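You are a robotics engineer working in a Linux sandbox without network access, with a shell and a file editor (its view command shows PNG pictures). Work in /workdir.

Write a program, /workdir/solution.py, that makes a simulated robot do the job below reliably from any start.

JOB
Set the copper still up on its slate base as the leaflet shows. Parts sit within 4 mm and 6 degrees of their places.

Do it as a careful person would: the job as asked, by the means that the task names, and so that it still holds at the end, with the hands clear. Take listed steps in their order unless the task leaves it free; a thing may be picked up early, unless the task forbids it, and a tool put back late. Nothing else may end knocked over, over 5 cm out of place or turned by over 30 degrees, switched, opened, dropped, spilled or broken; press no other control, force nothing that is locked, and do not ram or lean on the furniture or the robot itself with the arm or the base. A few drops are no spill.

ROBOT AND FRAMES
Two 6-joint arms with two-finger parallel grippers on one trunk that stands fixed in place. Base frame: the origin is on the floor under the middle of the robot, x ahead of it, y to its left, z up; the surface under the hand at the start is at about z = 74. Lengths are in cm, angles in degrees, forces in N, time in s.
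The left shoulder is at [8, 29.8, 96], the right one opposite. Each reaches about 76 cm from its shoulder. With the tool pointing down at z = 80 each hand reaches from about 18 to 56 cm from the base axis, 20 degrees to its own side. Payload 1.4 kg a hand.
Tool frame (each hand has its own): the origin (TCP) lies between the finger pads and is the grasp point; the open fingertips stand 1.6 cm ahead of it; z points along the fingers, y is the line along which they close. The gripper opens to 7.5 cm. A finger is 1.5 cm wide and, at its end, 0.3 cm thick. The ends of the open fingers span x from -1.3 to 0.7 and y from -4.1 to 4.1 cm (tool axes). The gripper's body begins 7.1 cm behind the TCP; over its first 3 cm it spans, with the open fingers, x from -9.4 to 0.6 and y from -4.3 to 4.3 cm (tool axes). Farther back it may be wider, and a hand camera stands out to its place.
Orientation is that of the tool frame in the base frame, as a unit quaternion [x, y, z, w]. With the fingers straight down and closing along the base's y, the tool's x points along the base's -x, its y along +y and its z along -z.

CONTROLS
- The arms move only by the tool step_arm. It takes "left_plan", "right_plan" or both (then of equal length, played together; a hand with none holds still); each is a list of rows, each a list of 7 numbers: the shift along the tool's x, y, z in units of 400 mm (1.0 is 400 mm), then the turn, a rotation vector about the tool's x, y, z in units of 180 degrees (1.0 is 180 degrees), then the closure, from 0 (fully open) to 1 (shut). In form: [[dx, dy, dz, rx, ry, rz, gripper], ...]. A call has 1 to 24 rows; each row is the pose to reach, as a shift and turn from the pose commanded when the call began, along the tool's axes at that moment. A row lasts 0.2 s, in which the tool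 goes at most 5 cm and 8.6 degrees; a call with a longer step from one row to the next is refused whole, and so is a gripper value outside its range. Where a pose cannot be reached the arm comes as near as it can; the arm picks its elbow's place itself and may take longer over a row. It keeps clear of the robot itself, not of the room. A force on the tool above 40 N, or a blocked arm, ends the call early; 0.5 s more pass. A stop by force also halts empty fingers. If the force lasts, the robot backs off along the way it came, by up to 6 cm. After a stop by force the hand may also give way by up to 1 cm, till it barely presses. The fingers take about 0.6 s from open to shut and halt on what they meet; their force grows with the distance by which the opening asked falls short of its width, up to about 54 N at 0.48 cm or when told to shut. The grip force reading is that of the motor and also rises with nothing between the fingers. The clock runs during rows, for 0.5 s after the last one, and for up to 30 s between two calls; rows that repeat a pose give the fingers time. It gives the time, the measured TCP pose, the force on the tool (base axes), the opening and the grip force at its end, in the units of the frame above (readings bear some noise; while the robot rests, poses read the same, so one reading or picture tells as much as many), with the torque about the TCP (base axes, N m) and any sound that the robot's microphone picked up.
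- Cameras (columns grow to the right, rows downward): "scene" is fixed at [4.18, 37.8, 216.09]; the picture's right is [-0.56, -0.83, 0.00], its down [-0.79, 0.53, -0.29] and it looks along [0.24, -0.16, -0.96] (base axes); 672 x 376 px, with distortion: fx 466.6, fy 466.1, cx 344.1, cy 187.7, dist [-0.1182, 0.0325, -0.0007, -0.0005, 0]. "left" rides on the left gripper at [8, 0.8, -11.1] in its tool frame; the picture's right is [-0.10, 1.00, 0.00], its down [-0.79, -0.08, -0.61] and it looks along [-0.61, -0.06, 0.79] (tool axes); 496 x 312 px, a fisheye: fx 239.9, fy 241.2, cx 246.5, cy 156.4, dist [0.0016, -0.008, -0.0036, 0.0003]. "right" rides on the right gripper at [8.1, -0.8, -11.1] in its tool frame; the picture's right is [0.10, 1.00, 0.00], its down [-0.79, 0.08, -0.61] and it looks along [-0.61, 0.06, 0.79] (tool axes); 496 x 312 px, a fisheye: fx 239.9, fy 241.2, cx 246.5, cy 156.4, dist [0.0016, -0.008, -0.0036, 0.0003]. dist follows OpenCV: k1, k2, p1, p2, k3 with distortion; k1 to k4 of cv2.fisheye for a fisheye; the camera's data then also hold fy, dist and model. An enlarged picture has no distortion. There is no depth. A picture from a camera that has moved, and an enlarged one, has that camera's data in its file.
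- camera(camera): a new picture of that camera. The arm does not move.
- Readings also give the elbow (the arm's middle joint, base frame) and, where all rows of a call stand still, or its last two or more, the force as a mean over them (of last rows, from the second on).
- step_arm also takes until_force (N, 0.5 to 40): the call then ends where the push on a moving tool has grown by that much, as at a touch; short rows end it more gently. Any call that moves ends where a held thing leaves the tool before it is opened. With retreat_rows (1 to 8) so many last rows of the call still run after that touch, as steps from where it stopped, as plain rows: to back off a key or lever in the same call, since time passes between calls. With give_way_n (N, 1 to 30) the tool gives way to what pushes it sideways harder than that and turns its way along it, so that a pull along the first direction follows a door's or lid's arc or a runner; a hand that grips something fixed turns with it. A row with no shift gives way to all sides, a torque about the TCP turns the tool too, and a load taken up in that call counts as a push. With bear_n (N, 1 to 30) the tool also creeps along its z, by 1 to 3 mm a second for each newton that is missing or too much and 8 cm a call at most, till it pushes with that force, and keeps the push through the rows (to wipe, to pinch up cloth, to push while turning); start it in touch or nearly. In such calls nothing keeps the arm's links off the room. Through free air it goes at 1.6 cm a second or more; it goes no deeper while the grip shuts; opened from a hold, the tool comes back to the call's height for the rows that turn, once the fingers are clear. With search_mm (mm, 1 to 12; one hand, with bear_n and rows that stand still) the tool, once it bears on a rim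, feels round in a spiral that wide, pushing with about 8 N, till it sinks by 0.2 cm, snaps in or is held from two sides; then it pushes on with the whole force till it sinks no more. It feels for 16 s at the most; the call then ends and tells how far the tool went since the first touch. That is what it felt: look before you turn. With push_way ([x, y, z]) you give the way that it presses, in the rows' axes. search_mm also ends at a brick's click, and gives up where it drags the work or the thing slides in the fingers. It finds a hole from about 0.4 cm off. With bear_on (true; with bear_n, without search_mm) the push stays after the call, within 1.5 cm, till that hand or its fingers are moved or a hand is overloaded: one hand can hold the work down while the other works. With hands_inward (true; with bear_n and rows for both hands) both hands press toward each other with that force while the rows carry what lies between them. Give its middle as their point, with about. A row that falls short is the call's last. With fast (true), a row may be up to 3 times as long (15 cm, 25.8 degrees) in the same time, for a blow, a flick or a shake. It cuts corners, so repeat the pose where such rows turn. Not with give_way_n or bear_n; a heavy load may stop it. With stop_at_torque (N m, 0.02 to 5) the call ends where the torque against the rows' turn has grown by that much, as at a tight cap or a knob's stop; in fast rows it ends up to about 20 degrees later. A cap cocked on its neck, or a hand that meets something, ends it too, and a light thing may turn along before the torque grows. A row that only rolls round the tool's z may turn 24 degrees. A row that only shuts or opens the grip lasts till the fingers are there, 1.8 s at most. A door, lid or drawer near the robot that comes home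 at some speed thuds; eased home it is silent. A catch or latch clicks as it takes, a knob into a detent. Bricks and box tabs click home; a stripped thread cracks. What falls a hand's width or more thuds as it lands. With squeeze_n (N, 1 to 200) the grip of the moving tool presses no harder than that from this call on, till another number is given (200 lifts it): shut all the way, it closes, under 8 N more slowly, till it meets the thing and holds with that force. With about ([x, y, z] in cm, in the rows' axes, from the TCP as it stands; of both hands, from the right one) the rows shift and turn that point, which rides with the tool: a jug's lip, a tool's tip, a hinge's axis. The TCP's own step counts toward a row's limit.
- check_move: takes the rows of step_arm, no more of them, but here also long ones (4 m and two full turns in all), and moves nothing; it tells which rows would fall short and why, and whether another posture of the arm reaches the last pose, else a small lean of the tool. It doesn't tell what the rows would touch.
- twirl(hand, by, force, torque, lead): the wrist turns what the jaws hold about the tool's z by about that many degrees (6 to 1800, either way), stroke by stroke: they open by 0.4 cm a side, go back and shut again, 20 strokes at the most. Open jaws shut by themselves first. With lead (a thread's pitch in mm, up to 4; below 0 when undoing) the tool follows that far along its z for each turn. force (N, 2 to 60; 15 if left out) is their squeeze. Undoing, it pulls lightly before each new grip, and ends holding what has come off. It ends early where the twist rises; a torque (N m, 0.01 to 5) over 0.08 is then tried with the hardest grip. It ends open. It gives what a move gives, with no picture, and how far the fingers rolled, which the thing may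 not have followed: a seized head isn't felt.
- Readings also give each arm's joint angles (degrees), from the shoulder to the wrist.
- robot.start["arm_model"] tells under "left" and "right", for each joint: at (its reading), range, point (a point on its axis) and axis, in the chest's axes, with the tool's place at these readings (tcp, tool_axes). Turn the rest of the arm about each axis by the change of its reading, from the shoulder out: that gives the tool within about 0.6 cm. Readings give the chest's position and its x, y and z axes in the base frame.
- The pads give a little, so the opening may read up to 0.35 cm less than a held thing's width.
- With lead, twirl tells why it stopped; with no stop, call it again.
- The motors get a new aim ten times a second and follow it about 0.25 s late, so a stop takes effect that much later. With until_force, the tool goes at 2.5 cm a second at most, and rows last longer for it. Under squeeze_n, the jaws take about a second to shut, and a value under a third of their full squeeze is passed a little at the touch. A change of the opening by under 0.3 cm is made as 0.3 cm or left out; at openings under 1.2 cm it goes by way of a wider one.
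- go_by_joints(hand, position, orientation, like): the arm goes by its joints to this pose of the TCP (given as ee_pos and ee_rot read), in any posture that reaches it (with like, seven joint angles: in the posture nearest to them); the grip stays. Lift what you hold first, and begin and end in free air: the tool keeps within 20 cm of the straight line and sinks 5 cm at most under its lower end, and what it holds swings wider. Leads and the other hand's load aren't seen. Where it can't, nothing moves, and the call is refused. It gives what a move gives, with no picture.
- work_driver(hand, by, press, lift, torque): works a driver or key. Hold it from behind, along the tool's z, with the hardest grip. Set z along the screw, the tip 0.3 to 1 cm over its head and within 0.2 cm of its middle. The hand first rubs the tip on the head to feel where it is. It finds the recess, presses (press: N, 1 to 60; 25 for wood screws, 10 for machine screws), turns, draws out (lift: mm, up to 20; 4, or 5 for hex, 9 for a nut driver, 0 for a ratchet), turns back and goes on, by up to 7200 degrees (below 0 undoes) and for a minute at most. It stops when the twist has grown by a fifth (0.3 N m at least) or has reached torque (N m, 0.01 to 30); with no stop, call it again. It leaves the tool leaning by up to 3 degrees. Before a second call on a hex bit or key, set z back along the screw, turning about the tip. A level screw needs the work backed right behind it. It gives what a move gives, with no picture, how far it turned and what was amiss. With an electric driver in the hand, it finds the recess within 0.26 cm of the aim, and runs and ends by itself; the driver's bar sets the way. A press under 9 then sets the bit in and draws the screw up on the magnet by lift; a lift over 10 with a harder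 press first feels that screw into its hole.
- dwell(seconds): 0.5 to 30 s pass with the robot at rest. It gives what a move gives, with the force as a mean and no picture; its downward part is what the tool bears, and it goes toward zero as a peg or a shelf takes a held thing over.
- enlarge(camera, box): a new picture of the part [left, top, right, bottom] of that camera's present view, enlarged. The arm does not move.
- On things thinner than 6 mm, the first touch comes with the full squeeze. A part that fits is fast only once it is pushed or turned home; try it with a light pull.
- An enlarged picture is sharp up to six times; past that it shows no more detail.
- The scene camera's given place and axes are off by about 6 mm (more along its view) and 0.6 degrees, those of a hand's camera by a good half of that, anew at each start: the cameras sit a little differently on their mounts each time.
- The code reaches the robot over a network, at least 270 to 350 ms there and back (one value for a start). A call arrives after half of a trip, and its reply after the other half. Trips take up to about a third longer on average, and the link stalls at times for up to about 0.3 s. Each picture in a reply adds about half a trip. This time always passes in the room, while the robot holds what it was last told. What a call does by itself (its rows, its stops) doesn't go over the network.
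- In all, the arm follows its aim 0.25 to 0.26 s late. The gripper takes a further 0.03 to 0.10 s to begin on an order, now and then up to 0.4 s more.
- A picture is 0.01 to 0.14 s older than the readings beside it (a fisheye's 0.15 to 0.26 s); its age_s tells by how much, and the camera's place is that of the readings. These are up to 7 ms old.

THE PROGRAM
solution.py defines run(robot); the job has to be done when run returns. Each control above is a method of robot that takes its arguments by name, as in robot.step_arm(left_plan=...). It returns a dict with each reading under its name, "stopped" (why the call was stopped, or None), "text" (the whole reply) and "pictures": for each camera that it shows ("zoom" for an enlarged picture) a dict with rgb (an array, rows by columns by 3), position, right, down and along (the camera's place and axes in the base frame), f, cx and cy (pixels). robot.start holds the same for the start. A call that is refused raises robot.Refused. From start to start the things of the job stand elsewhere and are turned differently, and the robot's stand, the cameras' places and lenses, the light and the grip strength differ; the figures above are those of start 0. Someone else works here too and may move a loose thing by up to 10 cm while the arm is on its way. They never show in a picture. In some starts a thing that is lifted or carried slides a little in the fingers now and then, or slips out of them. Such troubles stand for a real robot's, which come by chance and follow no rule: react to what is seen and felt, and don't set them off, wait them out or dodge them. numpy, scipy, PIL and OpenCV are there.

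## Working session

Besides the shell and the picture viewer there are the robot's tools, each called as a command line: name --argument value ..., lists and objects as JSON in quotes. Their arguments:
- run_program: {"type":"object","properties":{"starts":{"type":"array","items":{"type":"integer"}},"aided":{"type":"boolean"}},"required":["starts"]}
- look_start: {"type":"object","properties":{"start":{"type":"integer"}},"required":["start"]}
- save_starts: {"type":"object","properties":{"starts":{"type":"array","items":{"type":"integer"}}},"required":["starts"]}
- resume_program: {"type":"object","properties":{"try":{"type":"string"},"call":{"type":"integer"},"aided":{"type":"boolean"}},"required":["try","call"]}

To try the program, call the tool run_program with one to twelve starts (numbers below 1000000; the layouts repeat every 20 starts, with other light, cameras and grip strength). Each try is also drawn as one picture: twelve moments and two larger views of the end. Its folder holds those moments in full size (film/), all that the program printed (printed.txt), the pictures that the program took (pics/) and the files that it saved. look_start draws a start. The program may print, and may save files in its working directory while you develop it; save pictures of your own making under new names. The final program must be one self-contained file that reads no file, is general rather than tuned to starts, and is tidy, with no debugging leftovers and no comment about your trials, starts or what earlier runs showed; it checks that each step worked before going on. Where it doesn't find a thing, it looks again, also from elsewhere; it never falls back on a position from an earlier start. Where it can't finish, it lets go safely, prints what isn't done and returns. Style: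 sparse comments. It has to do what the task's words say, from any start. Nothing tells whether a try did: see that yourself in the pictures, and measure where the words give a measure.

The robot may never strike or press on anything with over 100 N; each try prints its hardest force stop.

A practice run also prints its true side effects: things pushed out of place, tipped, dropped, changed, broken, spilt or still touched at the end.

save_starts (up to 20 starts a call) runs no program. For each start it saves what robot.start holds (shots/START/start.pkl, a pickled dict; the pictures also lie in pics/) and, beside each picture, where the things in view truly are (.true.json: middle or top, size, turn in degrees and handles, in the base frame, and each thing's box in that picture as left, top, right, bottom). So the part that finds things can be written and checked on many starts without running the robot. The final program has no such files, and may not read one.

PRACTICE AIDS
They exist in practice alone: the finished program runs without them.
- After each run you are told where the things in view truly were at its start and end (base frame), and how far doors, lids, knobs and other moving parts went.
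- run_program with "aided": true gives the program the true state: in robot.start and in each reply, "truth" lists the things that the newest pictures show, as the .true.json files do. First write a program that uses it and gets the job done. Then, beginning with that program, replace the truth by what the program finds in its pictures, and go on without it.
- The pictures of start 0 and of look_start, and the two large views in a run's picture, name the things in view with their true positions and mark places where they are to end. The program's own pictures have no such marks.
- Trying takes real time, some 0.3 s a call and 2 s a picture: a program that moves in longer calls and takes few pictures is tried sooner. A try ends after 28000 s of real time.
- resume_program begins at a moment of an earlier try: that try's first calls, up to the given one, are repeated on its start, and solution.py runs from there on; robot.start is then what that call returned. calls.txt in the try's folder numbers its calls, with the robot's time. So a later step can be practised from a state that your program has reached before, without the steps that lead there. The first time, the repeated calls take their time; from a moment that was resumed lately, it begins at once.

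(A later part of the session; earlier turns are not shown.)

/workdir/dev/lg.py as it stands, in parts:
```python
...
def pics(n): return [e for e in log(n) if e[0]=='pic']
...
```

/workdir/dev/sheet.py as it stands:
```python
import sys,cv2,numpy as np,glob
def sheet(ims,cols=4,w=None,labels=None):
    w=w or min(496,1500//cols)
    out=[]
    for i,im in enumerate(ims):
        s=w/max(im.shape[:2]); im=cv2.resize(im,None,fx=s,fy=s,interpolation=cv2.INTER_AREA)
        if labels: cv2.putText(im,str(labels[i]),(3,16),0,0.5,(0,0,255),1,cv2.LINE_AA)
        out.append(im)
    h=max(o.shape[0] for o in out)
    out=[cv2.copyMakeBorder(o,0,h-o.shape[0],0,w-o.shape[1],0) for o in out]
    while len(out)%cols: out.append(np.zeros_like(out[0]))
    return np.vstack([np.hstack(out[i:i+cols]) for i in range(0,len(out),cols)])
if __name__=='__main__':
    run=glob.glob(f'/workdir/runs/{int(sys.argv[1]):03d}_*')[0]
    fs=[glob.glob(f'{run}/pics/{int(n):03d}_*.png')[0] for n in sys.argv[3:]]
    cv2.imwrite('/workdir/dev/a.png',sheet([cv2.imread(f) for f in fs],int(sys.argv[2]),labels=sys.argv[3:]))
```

View /workdir/dev/a.png

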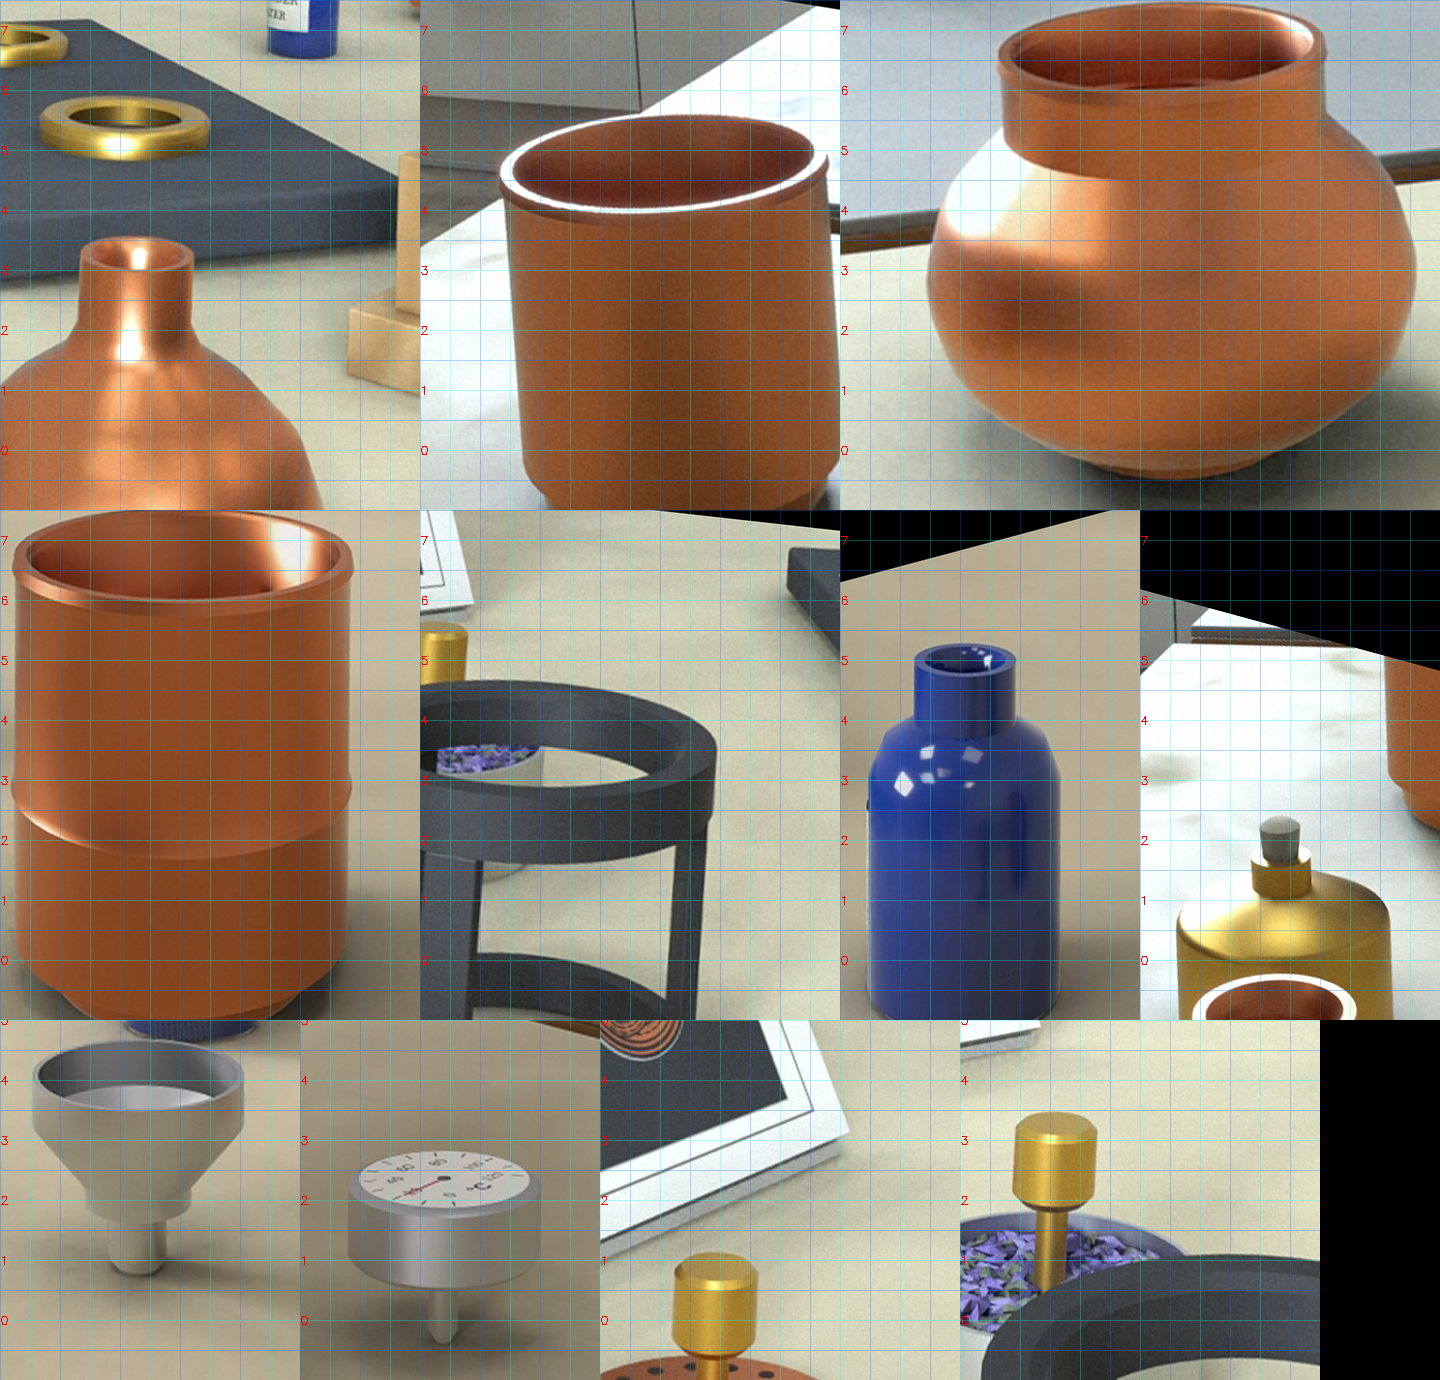

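```bash
cd /workdir; ls; ls dev runs; cat dev/kin.py; cat dev/geo.py
```

```text
dev
pics
runs
shots
solution.py
start0
dev:
a.png
b.png
b1.pkl
b1.py
c.png
e1.py
e2.py
e3.py
e4.py
geo.py
h1.py
h2.py
kin.py
km.py
leaf.png
leaf.py
lg.py
ov.py
ov0.png
ov1.png
ov2.png
ov3.png
reach.py
rect.py
sheet.py
t.py
x0.py

runs:
002_start0
003_start3
004_start0
005_start0
006_start0
006_start21
007_start0
008_start0
009_start0
010_start0
011_start6
import numpy as np
import cv2
from scipy.spatial.transform import Rotation

SIDE = {"left": 1.0, "right": -1.0}
UPPER, FORE, FORE_UP, LINK5 = 26.4, np.hypot(24.5, 6.0), np.arctan2(6.0, 24.5), 7.4
WRIST = np.array([-4.4, 0.0, -16.63])
FLIP = np.diag([-1.0, 1.0, -1.0])
Q_LO = np.radians([-140, -88, 14, -88, -88, -118])
Q_HI = np.radians([140, 118, 175, 88, 88, 118])
UP = np.array([0.0, 0.0, 1.0])


def rot(v):
    return cv2.Rodrigues(np.asarray(v, float))[0]


def rotvec(R):
    return Rotation.from_matrix(R).as_rotvec()


def axis_rot(i, a):
    a = np.asarray(a, float)
    R = np.zeros(a.shape + (3, 3))
    j, k = (i + 1) % 3, (i + 2) % 3
    R[..., i, i] = 1
    R[..., j, j] = R[..., k, k] = np.cos(a)
    R[..., k, j] = np.sin(a)
    R[..., j, k] = -np.sin(a)
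    return R


def tool_rot(heading, tilt):
    """Fingers lean by tilt from straight down toward heading; they close level."""
    return axis_rot(2, heading) @ axis_rot(1, -np.asarray(tilt, float)) @ FLIP


def fk(hand, q, links=False):
    q = np.asarray(q, float)
    a, q2, q4, q5, b6, b7 = np.moveaxis(q, -1, 0)
    fore = q2 + q4 - np.pi / 2
    phi = fore + q5 - np.pi / 2
    r = np.cumsum([2 + 0 * a, UPPER * np.sin(q2), FORE * np.cos(FORE_UP - fore), -LINK5 * np.sin(phi)], 0)
    z = np.cumsum([96 + 0 * a, UPPER * np.cos(q2), FORE * np.sin(FORE_UP - fore), -LINK5 * np.cos(phi)], 0)
    pts = np.stack([6 + r * np.cos(a), 30 * SIDE[hand] + r * np.sin(a), z], -1)
    R = axis_rot(2, a) @ axis_rot(1, phi) @ axis_rot(0, b6) @ axis_rot(2, b7) @ FLIP
    p = pts[3] - R @ WRIST
    return (p, R, pts) if links else (p, R)


def ik(hand, p, R):
    """Joints for a tool pose, and the stretch (cm) that is left in the arm."""
    w = p + R @ WRIST - [6, 30 * SIDE[hand], 96]
    a = np.arctan2(w[..., 1], w[..., 0])
    M = axis_rot(2, -a) @ R @ FLIP
    phi = np.arctan2(M[..., 0, 2], M[..., 2, 2])
    b6 = -np.arcsin(np.clip(M[..., 1, 2], -1, 1))
    b7 = np.arctan2(M[..., 1, 0], M[..., 1, 1])
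    r = np.hypot(w[..., 0], w[..., 1]) - 2 + LINK5 * np.sin(phi)
    z = w[..., 2] + LINK5 * np.cos(phi)
    d = np.hypot(r, z)
    bend = np.arccos(np.clip((d * d - UPPER ** 2 - FORE ** 2) / (2 * UPPER * FORE), -1, 1))
    q2 = np.arctan2(r, z) - np.arctan2(FORE * np.sin(bend), UPPER + FORE * np.cos(bend))
    q4 = bend + FORE_UP
    return np.stack([a, q2, q4, phi - q2 - q4 + np.pi, b6, b7], -1), UPPER + FORE - d
from kin import *
from scipy.spatial import ConvexHull

# ---------------------------------------------------------------- shapes
# outline() gives points on a shape's edges as seen from an eye: places, tangents,
# outward directions and whether each is a silhouette. hits() casts rays.


def unit(v):
    v = np.asarray(v, float)
    return v / np.maximum(np.linalg.norm(v, axis=-1, keepdims=True), 1e-12)


def spread(length, step):
    n = int(length / step + 0.7)
    return (np.arange(n) + 0.5) / max(n, 1)


class Lathe:
    """A solid turned about z; the (radius, height) profile runs anticlockwise."""

    def __init__(self, profile, at=(0, 0, 0)):
        p = np.array(profile, float)
        self.at, self.a, self.d = np.array(at, float), p, np.roll(p, -1, 0) - p
        self.n = unit(self.d[:, ::-1] * [1, -1])
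        self.n[np.abs(self.n[:, 0]) < 1e-4, 0] = 1e-4
        self.c = (self.n * p).sum(1)

    def outline(self, eye, step):
        eye = eye - self.at
        rho, a0 = max(np.hypot(*eye[:2]), 1e-6), np.arctan2(eye[1], eye[0])
        rows = []
        for k, ((r, z), d, n) in enumerate(zip(self.a, self.d, self.n)):
            if r > 0.01:
                m = self.n[k - 1]
                a = a0 + 2 * np.pi * spread(2 * np.pi * r, min(step, r * 0.6))
                front = [v[0] * (rho * np.cos(a - a0) - r) + v[1] * (eye[2] - z) > 0 for v in (m, n)]
                convex = m[0] * n[1] - m[1] * n[0] > 0
                rim = (front[0] != front[1]) & convex
                keep = rim | (front[0] & front[1] & (m @ n < 0.8))
                o = unit(m + n)
                rows.append(np.column_stack([a, np.tile([r, z, 0, 0, *o], (len(a), 1)), rim])[keep])
            cos = (self.c[k] - n[1] * eye[2]) / (n[0] * rho)
            if abs(cos) < 1 and n[0] > 0:
                t = spread(np.hypot(*d), step)
                for a in a0 + np.arccos(cos) * np.array([1, -1]):
                    rows.append(np.column_stack([t * 0 + a, r + t * d[0], z + t * d[1],
                                                 np.tile([*unit(d), *n, 1], (len(t), 1))]))
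        a, r, z, tr, tz, nr, nz, rim = np.vstack(rows).T
        c, s, round_ = np.cos(a), np.sin(a), (tr == 0) & (tz == 0)
        return (np.column_stack([r * c, r * s, z]) + self.at,
                np.column_stack([tr * c - round_ * s, tr * s + round_ * c, tz]),
                np.column_stack([nr * c, nr * s, nz]), rim > 0)

    def hits(self, P, D):
        P = P - self.at
        nr, nz = self.n[:, :1], self.n[:, 1:]
        e, g = self.c[:, None] - nz * P[:, 2], nz * D[:, 2]
        pp, pd, dd = (P[:, :2] ** 2).sum(1), (P[:, :2] * D[:, :2]).sum(1), (D[:, :2] ** 2).sum(1)
        A, B, C = nr ** 2 * dd - g * g + 1e-14, nr ** 2 * pd + e * g, nr ** 2 * pp - e * e
        disc = B * B - A * C
        t = (-B + np.sqrt(np.maximum(disc, 0)) * np.array([1, -1])[:, None, None]) / A
        r = np.sqrt(np.maximum(pp + t * (2 * pd + t * dd), 0)) - self.a[:, :1]
        z = P[:, 2] + t * D[:, 2] - self.a[:, 1:]
        s = r * self.d[:, :1] + z * self.d[:, 1:]
        ok = (disc > 0) & (t > 0) & (t < 1) & (s >= 0) & (s <= (self.d ** 2).sum(1)[:, None])
        return (ok & (np.abs(r * nr + z * nz) < 0.01)).any((0, 1))


class Hull:
    """A convex solid."""

    def __init__(self, corners):
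        self.v = np.array(corners, float)
        h = ConvexHull(self.v)
        self.planes = np.unique(h.equations.round(6), axis=0)
        self.edges = [(*self.v[np.delete(h.simplices[i], k)], h.equations[i, :3], h.equations[j, :3])
                      for i, near in enumerate(h.neighbors) for k, j in enumerate(near)
                      if i < j and h.equations[i, :3] @ h.equations[j, :3] < 0.999]

    def outline(self, eye, step):
        rows = [np.zeros((0, 10))]
        for a, b, m, n in self.edges:
            front = int(m @ (eye - a) > 0) + int(n @ (eye - a) > 0)
            if front == 1 or (front == 2 and m @ n < 0.8):
                t = spread(np.linalg.norm(b - a), step)
                rows.append(np.hstack([a + np.outer(t, b - a),
                                       np.tile([*unit(b - a), *unit(m + n), front == 1], (len(t), 1))]))
        rows = np.vstack(rows)
        return rows[:, :3], rows[:, 3:6], rows[:, 6:9], rows[:, 9] > 0

    def hits(self, P, D):
        rate = D @ self.planes[:, :3].T + 1e-12
        t = -(P @ self.planes[:, :3].T + self.planes[:, 3]) / rate
        return np.where(rate < 0, t, 0).max(1).clip(0) < np.where(rate > 0, t, 1).min(1).clip(None, 1)


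class Tube:
    """A round tube along a polyline."""

    def __init__(self, points, radius):
        p = np.array(points, float)
        self.a, self.d, self.r = p[:-1], np.diff(p, axis=0), radius
        self.s = np.r_[0, np.cumsum(np.linalg.norm(self.d, axis=1))]

    def outline(self, eye, step):
        s = spread(self.s[-1], step) * self.s[-1]
        k = np.searchsorted(self.s, s) - 1
        T = unit(self.d[k])
        P = self.a[k] + T * (s - self.s[k])[:, None]
        O = unit(np.cross(T, eye - P))
        O = np.vstack([O, -O])
        return np.vstack([P, P]) + self.r * O, np.vstack([T, T]), O, np.ones(len(O), bool)

    def hits(self, P, D):
        dd, aa, ad = (D * D).sum(1)[:, None], (self.d ** 2).sum(1), D @ self.d.T
        w = P[:, None] - self.a
        wd, wa = np.einsum("nmi,ni->nm", w, D), np.einsum("nmi,mi->nm", w, self.d)
        s = ((wa * dd - wd * ad) / (aa * dd - ad * ad + 1e-9)).clip(0, 1)
        t = ((s * ad - wd) / dd).clip(0, 1)
        gap = w + t[..., None] * D[:, None] - s[..., None] * self.d
        return ((gap ** 2).sum(2) < self.r ** 2).any(1)


def block(lo, hi, turn=0.0):
    corners = [[x, y, z] for x in (lo[0], hi[0]) for y in (lo[1], hi[1]) for z in (lo[2], hi[2])]
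    return Hull(corners @ axis_rot(2, turn).T)
```

```bash
cd /workdir; cat dev/x0.py; cat dev/lg.py; cat dev/b1.py; cat dev/rect.py; cat dev/e3.py
```

```text
import pickle, os, time
class X:
    def __init__(s, robot):
        s.robot=robot; s.r=robot.start; s.log=[]
        s.cmd={h:s.meas(h) for h in SIDE}; s.grip={h:0.0 for h in SIDE}
    def meas(s,h):
        return np.array(s.r[h+'_ee_pos']), Rotation.from_quat(s.r[h+'_ee_rot']).as_matrix()
    def rows(s,h,poses,grip=None,**o):
        if grip is not None: s.grip[h]=grip
        for k in range(0,len(poses),24):
            p0,R0=s.cmd[h]
            rows=[[*(R0.T@(p-p0)/40),*(rotvec(R0.T@R)/np.pi),s.grip[h]] for p,R in poses[k:k+24]]
            s.r=s.robot.step_arm(**{h+'_plan':np.array(rows).tolist()},**o)
            s.cmd[h]=poses[k:k+24][-1]
            s.log.append(('move',h,s.cmd[h],{k:v for k,v in s.r.items() if k!='pictures'}))
            if s.r['stopped']: print('STOPPED',s.r['stopped'])
    def line(s,h,p,R,step=3.5,grip=None,hold=0,**o):
        p0,R0=s.cmd[h]; p=np.array(p,float); w=rotvec(R0.T@R)
        n=max(1,int(np.ceil(max(np.linalg.norm(p-p0)/step,np.degrees(np.linalg.norm(w))/7))))
        s.rows(h,[(p0+(p-p0)*t,R0@rot(w*t)) for t in np.arange(1,n+1)/n]+[(p,R)]*hold,grip,**o)
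    def joint(s,h,p,R,hold=1):
        q0,_=ik(h,*s.cmd[h]); q1,sl=ik(h,np.array(p,float),R)
        if sl<0.2 or (q1<Q_LO).any() or (q1>Q_HI).any():
            print('unreachable',h,p,np.degrees(q1),sl); return False
        for n in range(1,200):
            P,Rs=fk(h,q0+np.outer(np.arange(n+1)/n,q1-q0))
            if np.linalg.norm(np.diff(P,axis=0),axis=1).max()<4 and max(np.linalg.norm(rotvec(a.T@b)) for a,b in zip(Rs,Rs[1:]))<np.radians(8): break
        s.rows(h,list(zip(P[1:],Rs[1:]))+[(P[-1],Rs[-1])]*hold); return True
    def zoom(s,cam,box,tag=None):
        r=s.robot.enlarge(camera=cam,box=[int(round(b)) for b in box])
        s.log.append(('pic',cam,tag,r['pictures']['zoom'],{k:v for k,v in s.r.items() if k!='pictures'},r.get('truth'),dict(s.cmd)))
        return r['pictures']['zoom']
    def look(s,h,P,rad,tag=None):
        p,R=s.meas(h); c=s.robot.start['pictures'][h]
        R0=Rotation.from_quat(s.robot.start[h+'_ee_rot']).as_matrix()
        C=np.array([c['right'],c['down'],c['along']])@R0@R.T; o=p+R@R0.T@(c['position']-s.robot.start[h+'_ee_pos'])
        v=C@(np.array(P)-o); d=np.linalg.norm(v); th=np.arctan2(np.hypot(*v[:2]),v[2]); uv=v[:2]/np.hypot(*v[:2])*th*240+[246.5,156.4]
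        e=rad/d*240
        b=[max(0,uv[0]-e),max(0,uv[1]-e),min(496,uv[0]+e),min(312,uv[1]+e)]
        if b[2]-b[0]<10 or b[3]-b[1]<10: print('out of view',tag,uv); return
        return s.zoom(h,b,tag)
    def save(s):
        pickle.dump(s.log,open('log.pkl','wb'))
import pickle,glob,sys
sys.path.insert(0,'/workdir/dev')
from sheet import sheet
import cv2,numpy as np
def rundir(n):
    a=str(n).split('.'); return glob.glob(f'/workdir/runs/{int(a[0]):03d}_start'+(a[1] if len(a)>1 else '*'))[0]
def log(n): return pickle.load(open(rundir(n)+'/log.pkl','rb'))
def pics(n): return [e for e in log(n) if e[0]=='pic']
def show(ims,cols=3,labels=None,name='a',w=None): cv2.imwrite(f'/workdir/dev/{name}.png',sheet([np.ascontiguousarray(i[...,::-1]) for i in ims],cols,w=w,labels=labels))
if __name__=='__main__':
    P=pics(sys.argv[1]); ix=[int(a) for a in sys.argv[3:]] or range(len(P))
    show([P[i][3]['rgb'] for i in ix],int(sys.argv[2]),[f'{i} {P[i][2]}' for i in ix])
from lg import *
from geo import *
from scipy.ndimage import map_coordinates
def ring(ri,ro,h,c,x,z=1.5): return Lathe([(ri,z),(ro,z),(ro,z+h-c),(ro-c,z+h),(ri+c,z+h),(ri,z+h-c)],(x,0,0))
shape=[block((-13,-6,0),(13,6,1.5)),ring(1.95,2.3,.8,.1,-6.5),ring(1.75,2.3,.8,.1,6.5)]
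def outline(shape,eye,step):
    P,T,O,rim=[np.concatenate(a) for a in zip(*[s.outline(eye,step) for s in shape])]
    Q=P+0.02*O; hid=np.any([s.hits(Q,eye-Q) for s in shape],0)
    return P[~hid],T[~hid],O[~hid],rim[~hid]
def proj(p,X): return X[:,:2]/X[:,2:]*p['f']+[p['cx'],p['cy']]
def fit(p,shape,R,t,ranges=(40,25,12,6,3,3)):
    im=cv2.GaussianBlur(p['rgb'].astype(np.float32),(0,0),1.0)
    for L in ranges:
        P,T,O,rim=outline(shape,-R.T@t,0.25)
        if L>7: P,T=P[rim&(P[:,2]<1.51)],T[rim&(P[:,2]<1.51)]
        X=P@R.T+t; u=proj(p,X); d=unit(proj(p,X+0.01*T@R.T)-u); n=d[:,::-1]*[1,-1]
        ok=(u>3).all(1)&(u<493).all(1); P,X,u,n=P[ok],X[ok],u[ok],n[ok]
        s=np.arange(-L-1,L+2); g=u[:,None]+s[None,:,None]*n[:,None]
        c=cv2.remap(im,g[...,0].astype(np.float32),g[...,1].astype(np.float32),1,borderMode=cv2.BORDER_REPLICATE)
        m=np.linalg.norm(c[:,2:]-c[:,:-2],axis=2); k=m[:,1:-1].argmax(1)+1; i=np.arange(len(k))
        a,b,cc=m[i,k-1],m[i,k],m[i,k+1]; off=s[1:-1][k]+np.clip(0.5*(a-cc)/(a-2*b+cc-1e-6),-1,1); tg=u+off[:,None]*n; w0=(b>15)*1.
        for it in range(10):
            X=P@R.T+t; r=((proj(p,X)-tg)*n).sum(1)
            g=np.column_stack([n,-(n*X[:,:2]).sum(1)/X[:,2]])*p['f']/X[:,2:]
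            J=np.hstack([np.cross(X-t,g),g]); w=w0/(1+(r/max(0.5,L/6))**2)**(1 if it<5 else 2)
            H=J.T@(J*w[:,None]); x=-np.linalg.solve(H+np.diag([100,100,100,.1,.1,.1]),J.T@(w*r))
            R=rot(x[:3])@R; t=t+x[3:]
    return R,t,(np.abs(r)<1).mean()
def draw(p,shape,R,t,step=0.25,k=1):
    im=cv2.resize(p['rgb'],None,fx=k,fy=k,interpolation=cv2.INTER_CUBIC); P,T,O,rim=outline(shape,-R.T@t,step)
    for u,r in zip(proj(p,P@R.T+t),rim): cv2.circle(im,tuple((((u+.5)*k-.5)*16).astype(int)),12,(255,0,0) if r else (0,255,0),-1,cv2.LINE_AA,4)
    return im
if __name__=='__main__':
    np.set_printoptions(precision=2,suppress=True,linewidth=200)
    Rw=axis_rot(2,np.radians(143));tw=np.array([53.5,6.7,74]);ims=[];res=[]
    for i,e in enumerate(pics(5)):
        p=e[3];h=e[1];C=np.array([p['right'],p['down'],p['along']])
        R,t,q=fit(p,shape,C@Rw,C@(tw-p['position']))
        ims.append(draw(p,shape,R,t))
        Ct=R@Rw.T; ot=tw-Ct.T@t
        E=Ct.T@C; tcp=np.array(e[4][h+'_ee_pos']); Rt=Rotation.from_quat(e[4][h+'_ee_rot']).as_matrix()
        tt=ot+E@(tcp-p['position'])
        qq=ik(h,tcp,Rt)[0]
        print(i,h[0],'%.2f'%q,'rot tool',np.degrees(Rt.T@rotvec(E)),'world',np.degrees(rotvec(E)),'tcp',tt-tcp,'dq',np.degrees(ik(h,tt,E@Rt)[0]-qq),np.degrees(qq).round())
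        res.append((h,q,tcp,Rt,tt,E@Rt))
    pickle.dump(res,open('/workdir/dev/b1.pkl','wb'))
    show([ims[i] for i in (0,1,2,3,6,21)])
from lg import *
from geo import *
E={'left':(rot(np.radians([4.5,2.1,-2.1])),np.array([0,.4,-.9])),'right':(rot(np.radians([-.4,-2.2,.3])),np.array([-.2,.3,-.1]))}
def cam(e):
    p=e[3];h=e[1];C=np.array([p['right'],p['down'],p['along']]);tcp=np.array(e[4][h+'_ee_pos'])
    return C@E[h][0].T, tcp+E[h][1]+E[h][0]@(p['position']-tcp)
def rect(e,B,W,H,px=60,z0=-1):
    C,o=cam(e);p=e[3]; d=unit((B-o)*[1,1,0]); r=np.array([d[1],-d[0],0])
    u,v=np.meshgrid(np.arange(int(W*px)),np.arange(int(H*px)))
    X=(B+((u/px-W/2)[...,None])*r+((H+z0-v/px)[...,None])*UP-o)@C.T
    im=cv2.remap(p['rgb'],(X[...,0]/X[...,2]*p['f']+p['cx']).astype('f4'),(X[...,1]/X[...,2]*p['f']+p['cy']).astype('f4'),cv2.INTER_CUBIC)
    g=im.copy()
    for k in np.arange(-10,10.1,.5): cv2.line(g,(int((k+W/2)*px),0),(int((k+W/2)*px),9999),(0,255,255) if k%1==0 else (0,120,255),1)
    for k in np.arange(-1,12,.5):
        y=int((H+z0-k)*px); cv2.line(g,(0,y),(9999,y),(0,255,255) if k%1==0 else (0,120,255),1)
    im=cv2.addWeighted(im,.7,g,.3,0)
    for k in range(0,12): cv2.putText(im,str(k),(0,int((H+z0-k)*px)+4),0,.4,(255,0,0))
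    return im,np.degrees(np.arctan2(o[2]-B[2],np.linalg.norm((B-o)[:2])))
if __name__=='__main__':
    P=pics(7); rows=[]
    for row in ([(20,7),(23,7),(24,10)],[(40,7),(21,7),(42,5),(22,5)],[(41,5),(39,5),(18,6),(19,6)]):
        ims=[]
        for i,W in row:
            e=P[i];t=[t for t in e[5] if t['name']==e[2][0]][0]
            im,el=rect(e,np.array([*t['centre'][:2],74]),W,8.5 if len(rows)<2 else 6); ims.append(im); print(i,e[2],el)
        im=np.hstack(ims); rows.append(np.pad(im,((0,0),(0,1440-im.shape[1]),(0,0))))
    cv2.imwrite('a.png',np.vstack(rows)[...,::-1])
def run(robot):
    x=X(robot); T={t['name']:t for t in robot.start['truth']}
    b=T['slate base']; u=np.array([np.cos(np.radians(b['yaw'])),np.sin(np.radians(b['yaw'])),0])
    T['heat']={'centre':b['centre']-6.5*u+[0,0,.6],'size':[5,5,1]}; T['cool']={'centre':b['centre']+6.5*u+[0,0,.6],'size':[5,5,1]}
    E={'left':(rot(np.radians([4.5,2.1,-2.1])),np.array([0,.4,-.9])),'right':(rot(np.radians([-.4,-2.2,.3])),np.array([-.2,.3,-.1]))}
    rng=np.random.default_rng(1)
    for h in ('left','right'):
        home=x.cmd[h]
        for el0 in (75,42,20):
          for n,t in sorted(T.items(),key=lambda a:a[1]['centre'][1]):
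            B=np.array(t['centre'])
            if (B[1]>5)!=(h=='left') or n in('slate base','parts block'): continue
            az=np.arctan2(B[1]-30*SIDE[h],B[0]-6); best=None
            for k in range(3000):
                hd=az+np.radians(rng.uniform(-100,100)); tl=np.radians(rng.uniform(-10,55))
                d=rng.uniform(16,45); el=np.radians(el0+rng.uniform(-3,3)); ha=hd+np.radians(rng.uniform(-30,30))
                R=tool_rot(hd,tl)
                cam=B-d*np.array([np.cos(ha)*np.cos(el),np.sin(ha)*np.cos(el),-np.sin(el)])
                p=cam-R@[8,0.8*SIDE[h],-11.1]
                v=R.T@(B-cam); v=np.array([[-.1*SIDE[h],1,0],[-.79,-.08*SIDE[h],-.61],[-.61,-.06*SIDE[h],.79]])@v
                rad=np.linalg.norm(t['size'][::2])/2/d
                ay=np.arctan2(v[1],v[2]); 
                if v[2]<0 or ay>-rad-0.1 or ay<-0.62 or abs(v[0]/v[2])>.5: continue
                q,sl=ik(h,p,R)
                if p[2]<87.5 or cam[2]<86.5 or sl<1 or (q<Q_LO+.05).any() or (q>Q_HI-.05).any() or p[1]*SIDE[h]<-10 or p[0]>62 or min(cam[0],p[0])<20: continue
                if n=='swan-neck pipe' and el0<70 and abs(np.sin(ha-np.radians(t['yaw'])))<.8: continue
                c=d+10*np.abs(q-ik(h,*x.cmd[h])[0]).max()*0.2
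                if best is None or c<best[0]: best=(c,p,R,d)
            if best is None: print('none',n,el0); continue
            x.joint(h,best[1],best[2],hold=2)
            p=x.meas(h)[0]
            x.look(h,p+E[h][0].T@(B-p-E[h][1]),np.linalg.norm(t['size'][::2])/2*1.05+.5,(n,el0))
        x.joint(h,*home)
    x.save()
```

View /workdir/dev/leaf.png

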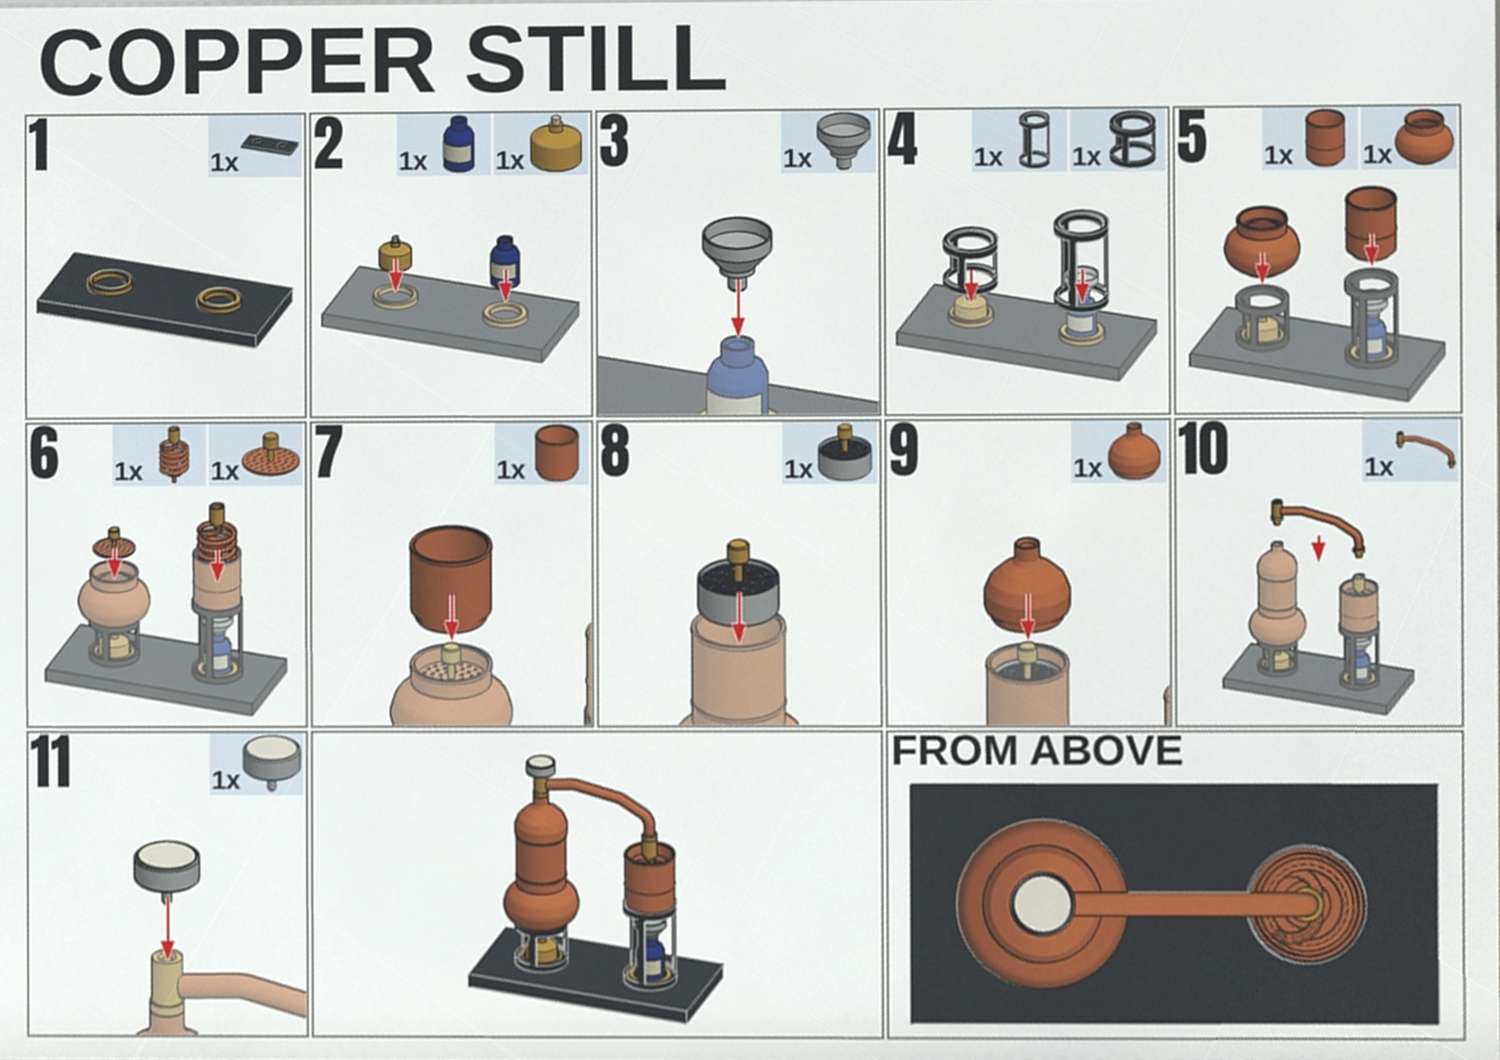

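View /workdir/start0/pics/000_scene.png

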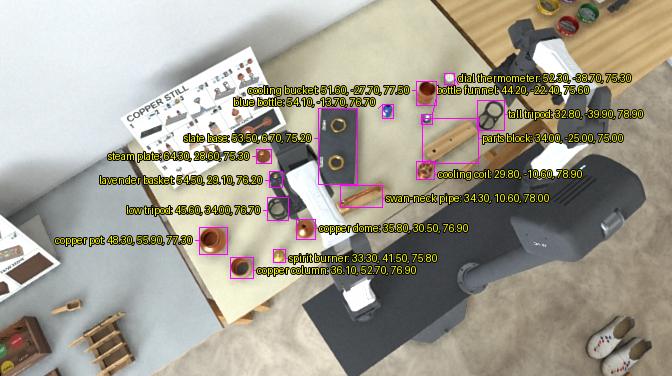

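```bash
cd /workdir/dev; python3 -c "
from lg import *
for i,e in enumerate(pics(7)): print(i,e[1],e[2],round(e[3]['f']), e[3]['rgb'].shape)
for i,e in enumerate(pics(8)): print(i,e[1],e[2],round(e[3]['f']), e[3]['rgb'].shape)
print(pics(7)[0][5])
"; rm -f a.png; python3 lg.py 7 4 0 1 2 3 4 5 6 7 8 9 10 11
```

```text
0 left ('swan-neck pipe', 75) 424 (496, 496, 3)
1 left ('cool', 75) 1363 (496, 496, 3)
2 left ('lavender basket', 75) 1111 (496, 496, 3)
3 left ('copper dome', 75) 802 (496, 496, 3)
4 left ('low tripod', 75) 890 (496, 496, 3)
5 left ('spirit burner', 75) 1339 (496, 496, 3)
6 left ('copper column', 75) 812 (496, 496, 3)
7 left ('copper pot', 75) 648 (496, 496, 3)
8 left ('swan-neck pipe', 42) 362 (496, 496, 3)
9 left ('cool', 42) 1448 (496, 496, 3)
10 left ('steam plate', 42) 1173 (496, 496, 3)
11 left ('lavender basket', 42) 975 (496, 496, 3)
12 left ('copper dome', 42) 776 (496, 496, 3)
13 left ('low tripod', 42) 802 (496, 496, 3)
14 left ('spirit burner', 42) 1284 (496, 496, 3)
15 left ('copper column', 42) 819 (496, 496, 3)
16 left ('copper pot', 42) 645 (496, 496, 3)
17 left ('cool', 20) 1850 (496, 496, 3)
18 left ('steam plate', 20) 1850 (496, 496, 3)
19 left ('lavender basket', 20) 1288 (496, 496, 3)
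20 left ('copper dome', 20) 1282 (496, 496, 3)
21 left ('low tripod', 20) 1458 (496, 496, 3)
22 left ('spirit burner', 20) 1501 (496, 496, 3)
23 left ('copper column', 20) 942 (496, 496, 3)
24 left ('copper pot', 20) 891 (496, 496, 3)
25 right ('tall tripod', 75) 588 (496, 496, 3)
26 right ('dial thermometer', 75) 1771 (496, 496, 3)
27 right ('cooling bucket', 75) 774 (496, 496, 3)
28 right ('bottle funnel', 75) 1430 (496, 496, 3)
29 right ('blue bottle', 75) 1204 (496, 496, 3)
30 right ('cooling coil', 75) 604 (496, 496, 3)
31 right ('tall tripod', 42) 516 (496, 496, 3)
32 right ('dial thermometer', 42) 1730 (496, 496, 3)
33 right ('cooling bucket', 42) 750 (496, 496, 3)
34 right ('bottle funnel', 42) 1247 (496, 496, 3)
35 right ('blue bottle', 42) 923 (496, 496, 3)
36 right ('cooling coil', 42) 534 (496, 496, 3)
37 right ('heat', 42) 1408 (496, 496, 3)
38 right ('tall tripod', 20) 744 (496, 496, 3)
39 right ('dial thermometer', 20) 1850 (496, 496, 3)
40 right ('cooling bucket', 20) 1044 (496, 496, 3)
41 right ('bottle funnel', 20) 1850 (496, 496, 3)
42 right ('blue bottle', 20) 1193 (496, 496, 3)
43 right ('cooling coil', 20) 762 (496, 496, 3)
44 right ('heat', 20) 1850 (496, 496, 3)
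0 left open 458 (496, 496, 3)
1 left open 116 (496, 496, 3)
2 left shut 1152 (496, 496, 3)
3 left in 1152 (496, 496, 3)
4 left dragged 458 (496, 496, 3)
5 scene None 1246 (378, 672, 3)
[{'name': 'slate base', 'centre': [53.5, 6.7, 75.2], 'size': [26.0, 12.0, 2.5], 'yaw': 143.0, 'tilt': 0, 'foot_top_z': [74.0, 76.5]}, {'name': 'spirit burner', 'centre': [33.3, 41.5, 75.8], 'size': [3.6, 3.6, 3.6], 'yaw': -35.0, 'tilt': 0, 'foot_top_z': [74.0, 77.6]}, {'name': 'low tripod', 'centre': [45.6, 34.0, 76.7], 'size': [5.9, 5.9, 5.4], 'yaw': 91.0, 'tilt': 0, 'foot_top_z': [74.0, 79.4]}, {'name': 'copper pot', 'centre': [48.3, 55.9, 77.3], 'size': [8.6, 8.6, 6.6], 'yaw': -78.0, 'tilt': 0, 'foot_top_z': [74.0, 80.6]}, {'name': 'steam plate', 'centre': [64.3, 28.6, 75.3], 'size': [4.9, 4.9, 2.7], 'yaw': -153.0, 'tilt': 0, 'foot_top_z': [74.0, 76.7]}, {'name': 'copper column', 'centre': [36.1, 52.7, 76.9], 'size': [5.7, 5.7, 5.8], 'yaw': 178.0, 'tilt': 0, 'foot_top_z': [74.0, 79.8]}, {'name': 'lavender basket', 'centre': [54.5, 29.1, 76.2], 'size': [4.9, 4.9, 4.5], 'yaw': 83.0, 'tilt': 0, 'foot_top_z': [74.0, 78.5]}, {'name': 'copper dome', 'centre': [35.8, 30.5, 76.9], 'size': [5.9, 5.9, 5.8], 'yaw': 87.0, 'tilt': 0, 'foot_top_z': [74.0, 79.8]}, {'name': 'blue bottle', 'centre': [54.1, -13.7, 76.7], 'size': [3.2, 3.2, 5.5], 'yaw': 143.0, 'tilt': 0, 'foot_top_z': [74.0, 79.5]}, {'name': 'bottle funnel', 'centre': [44.2, -22.4, 75.6], 'size': [3.7, 3.7, 3.3], 'yaw': 10.0, 'tilt': 0, 'foot_top_z': [74.0, 77.3]}, {'name': 'tall tripod', 'centre': [32.8, -39.9, 78.9], 'size': [5.9, 5.9, 9.8], 'yaw': 75.0, 'tilt': 0, 'foot_top_z': [74.0, 83.8]}, {'name': 'cooling bucket', 'centre': [51.6, -27.7, 77.5], 'size': [5.7, 5.7, 7.0], 'yaw': 74.0, 'tilt': 0, 'foot_top_z': [74.0, 81.0]}, {'name':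 'cooling coil', 'centre': [29.8, -10.6, 78.9], 'size': [4.7, 4.7, 9.8], 'yaw': 115.0, 'tilt': 0, 'foot_top_z': [74.0, 83.8]}, {'name': 'swan-neck pipe', 'centre': [34.3, 10.6, 78.0], 'size': [14.7, 1.7, 7.2], 'yaw': -97.0, 'tilt': 0, 'foot_top_z': [74.4, 81.6]}, {'name': 'dial thermometer', 'centre': [52.3, -38.7, 75.3], 'size': [3.2, 3.2, 2.7], 'yaw': -81.0, 'tilt': 0, 'foot_top_z': [74.0, 76.7]}, {'name': 'pipe rest', 'centre': [34.3, 10.6, 76.3], 'size': [17.0, 4.4, 4.7], 'yaw': -97.0, 'tilt': 0, 'foot_top_z': [74.0, 78.7]}]
```

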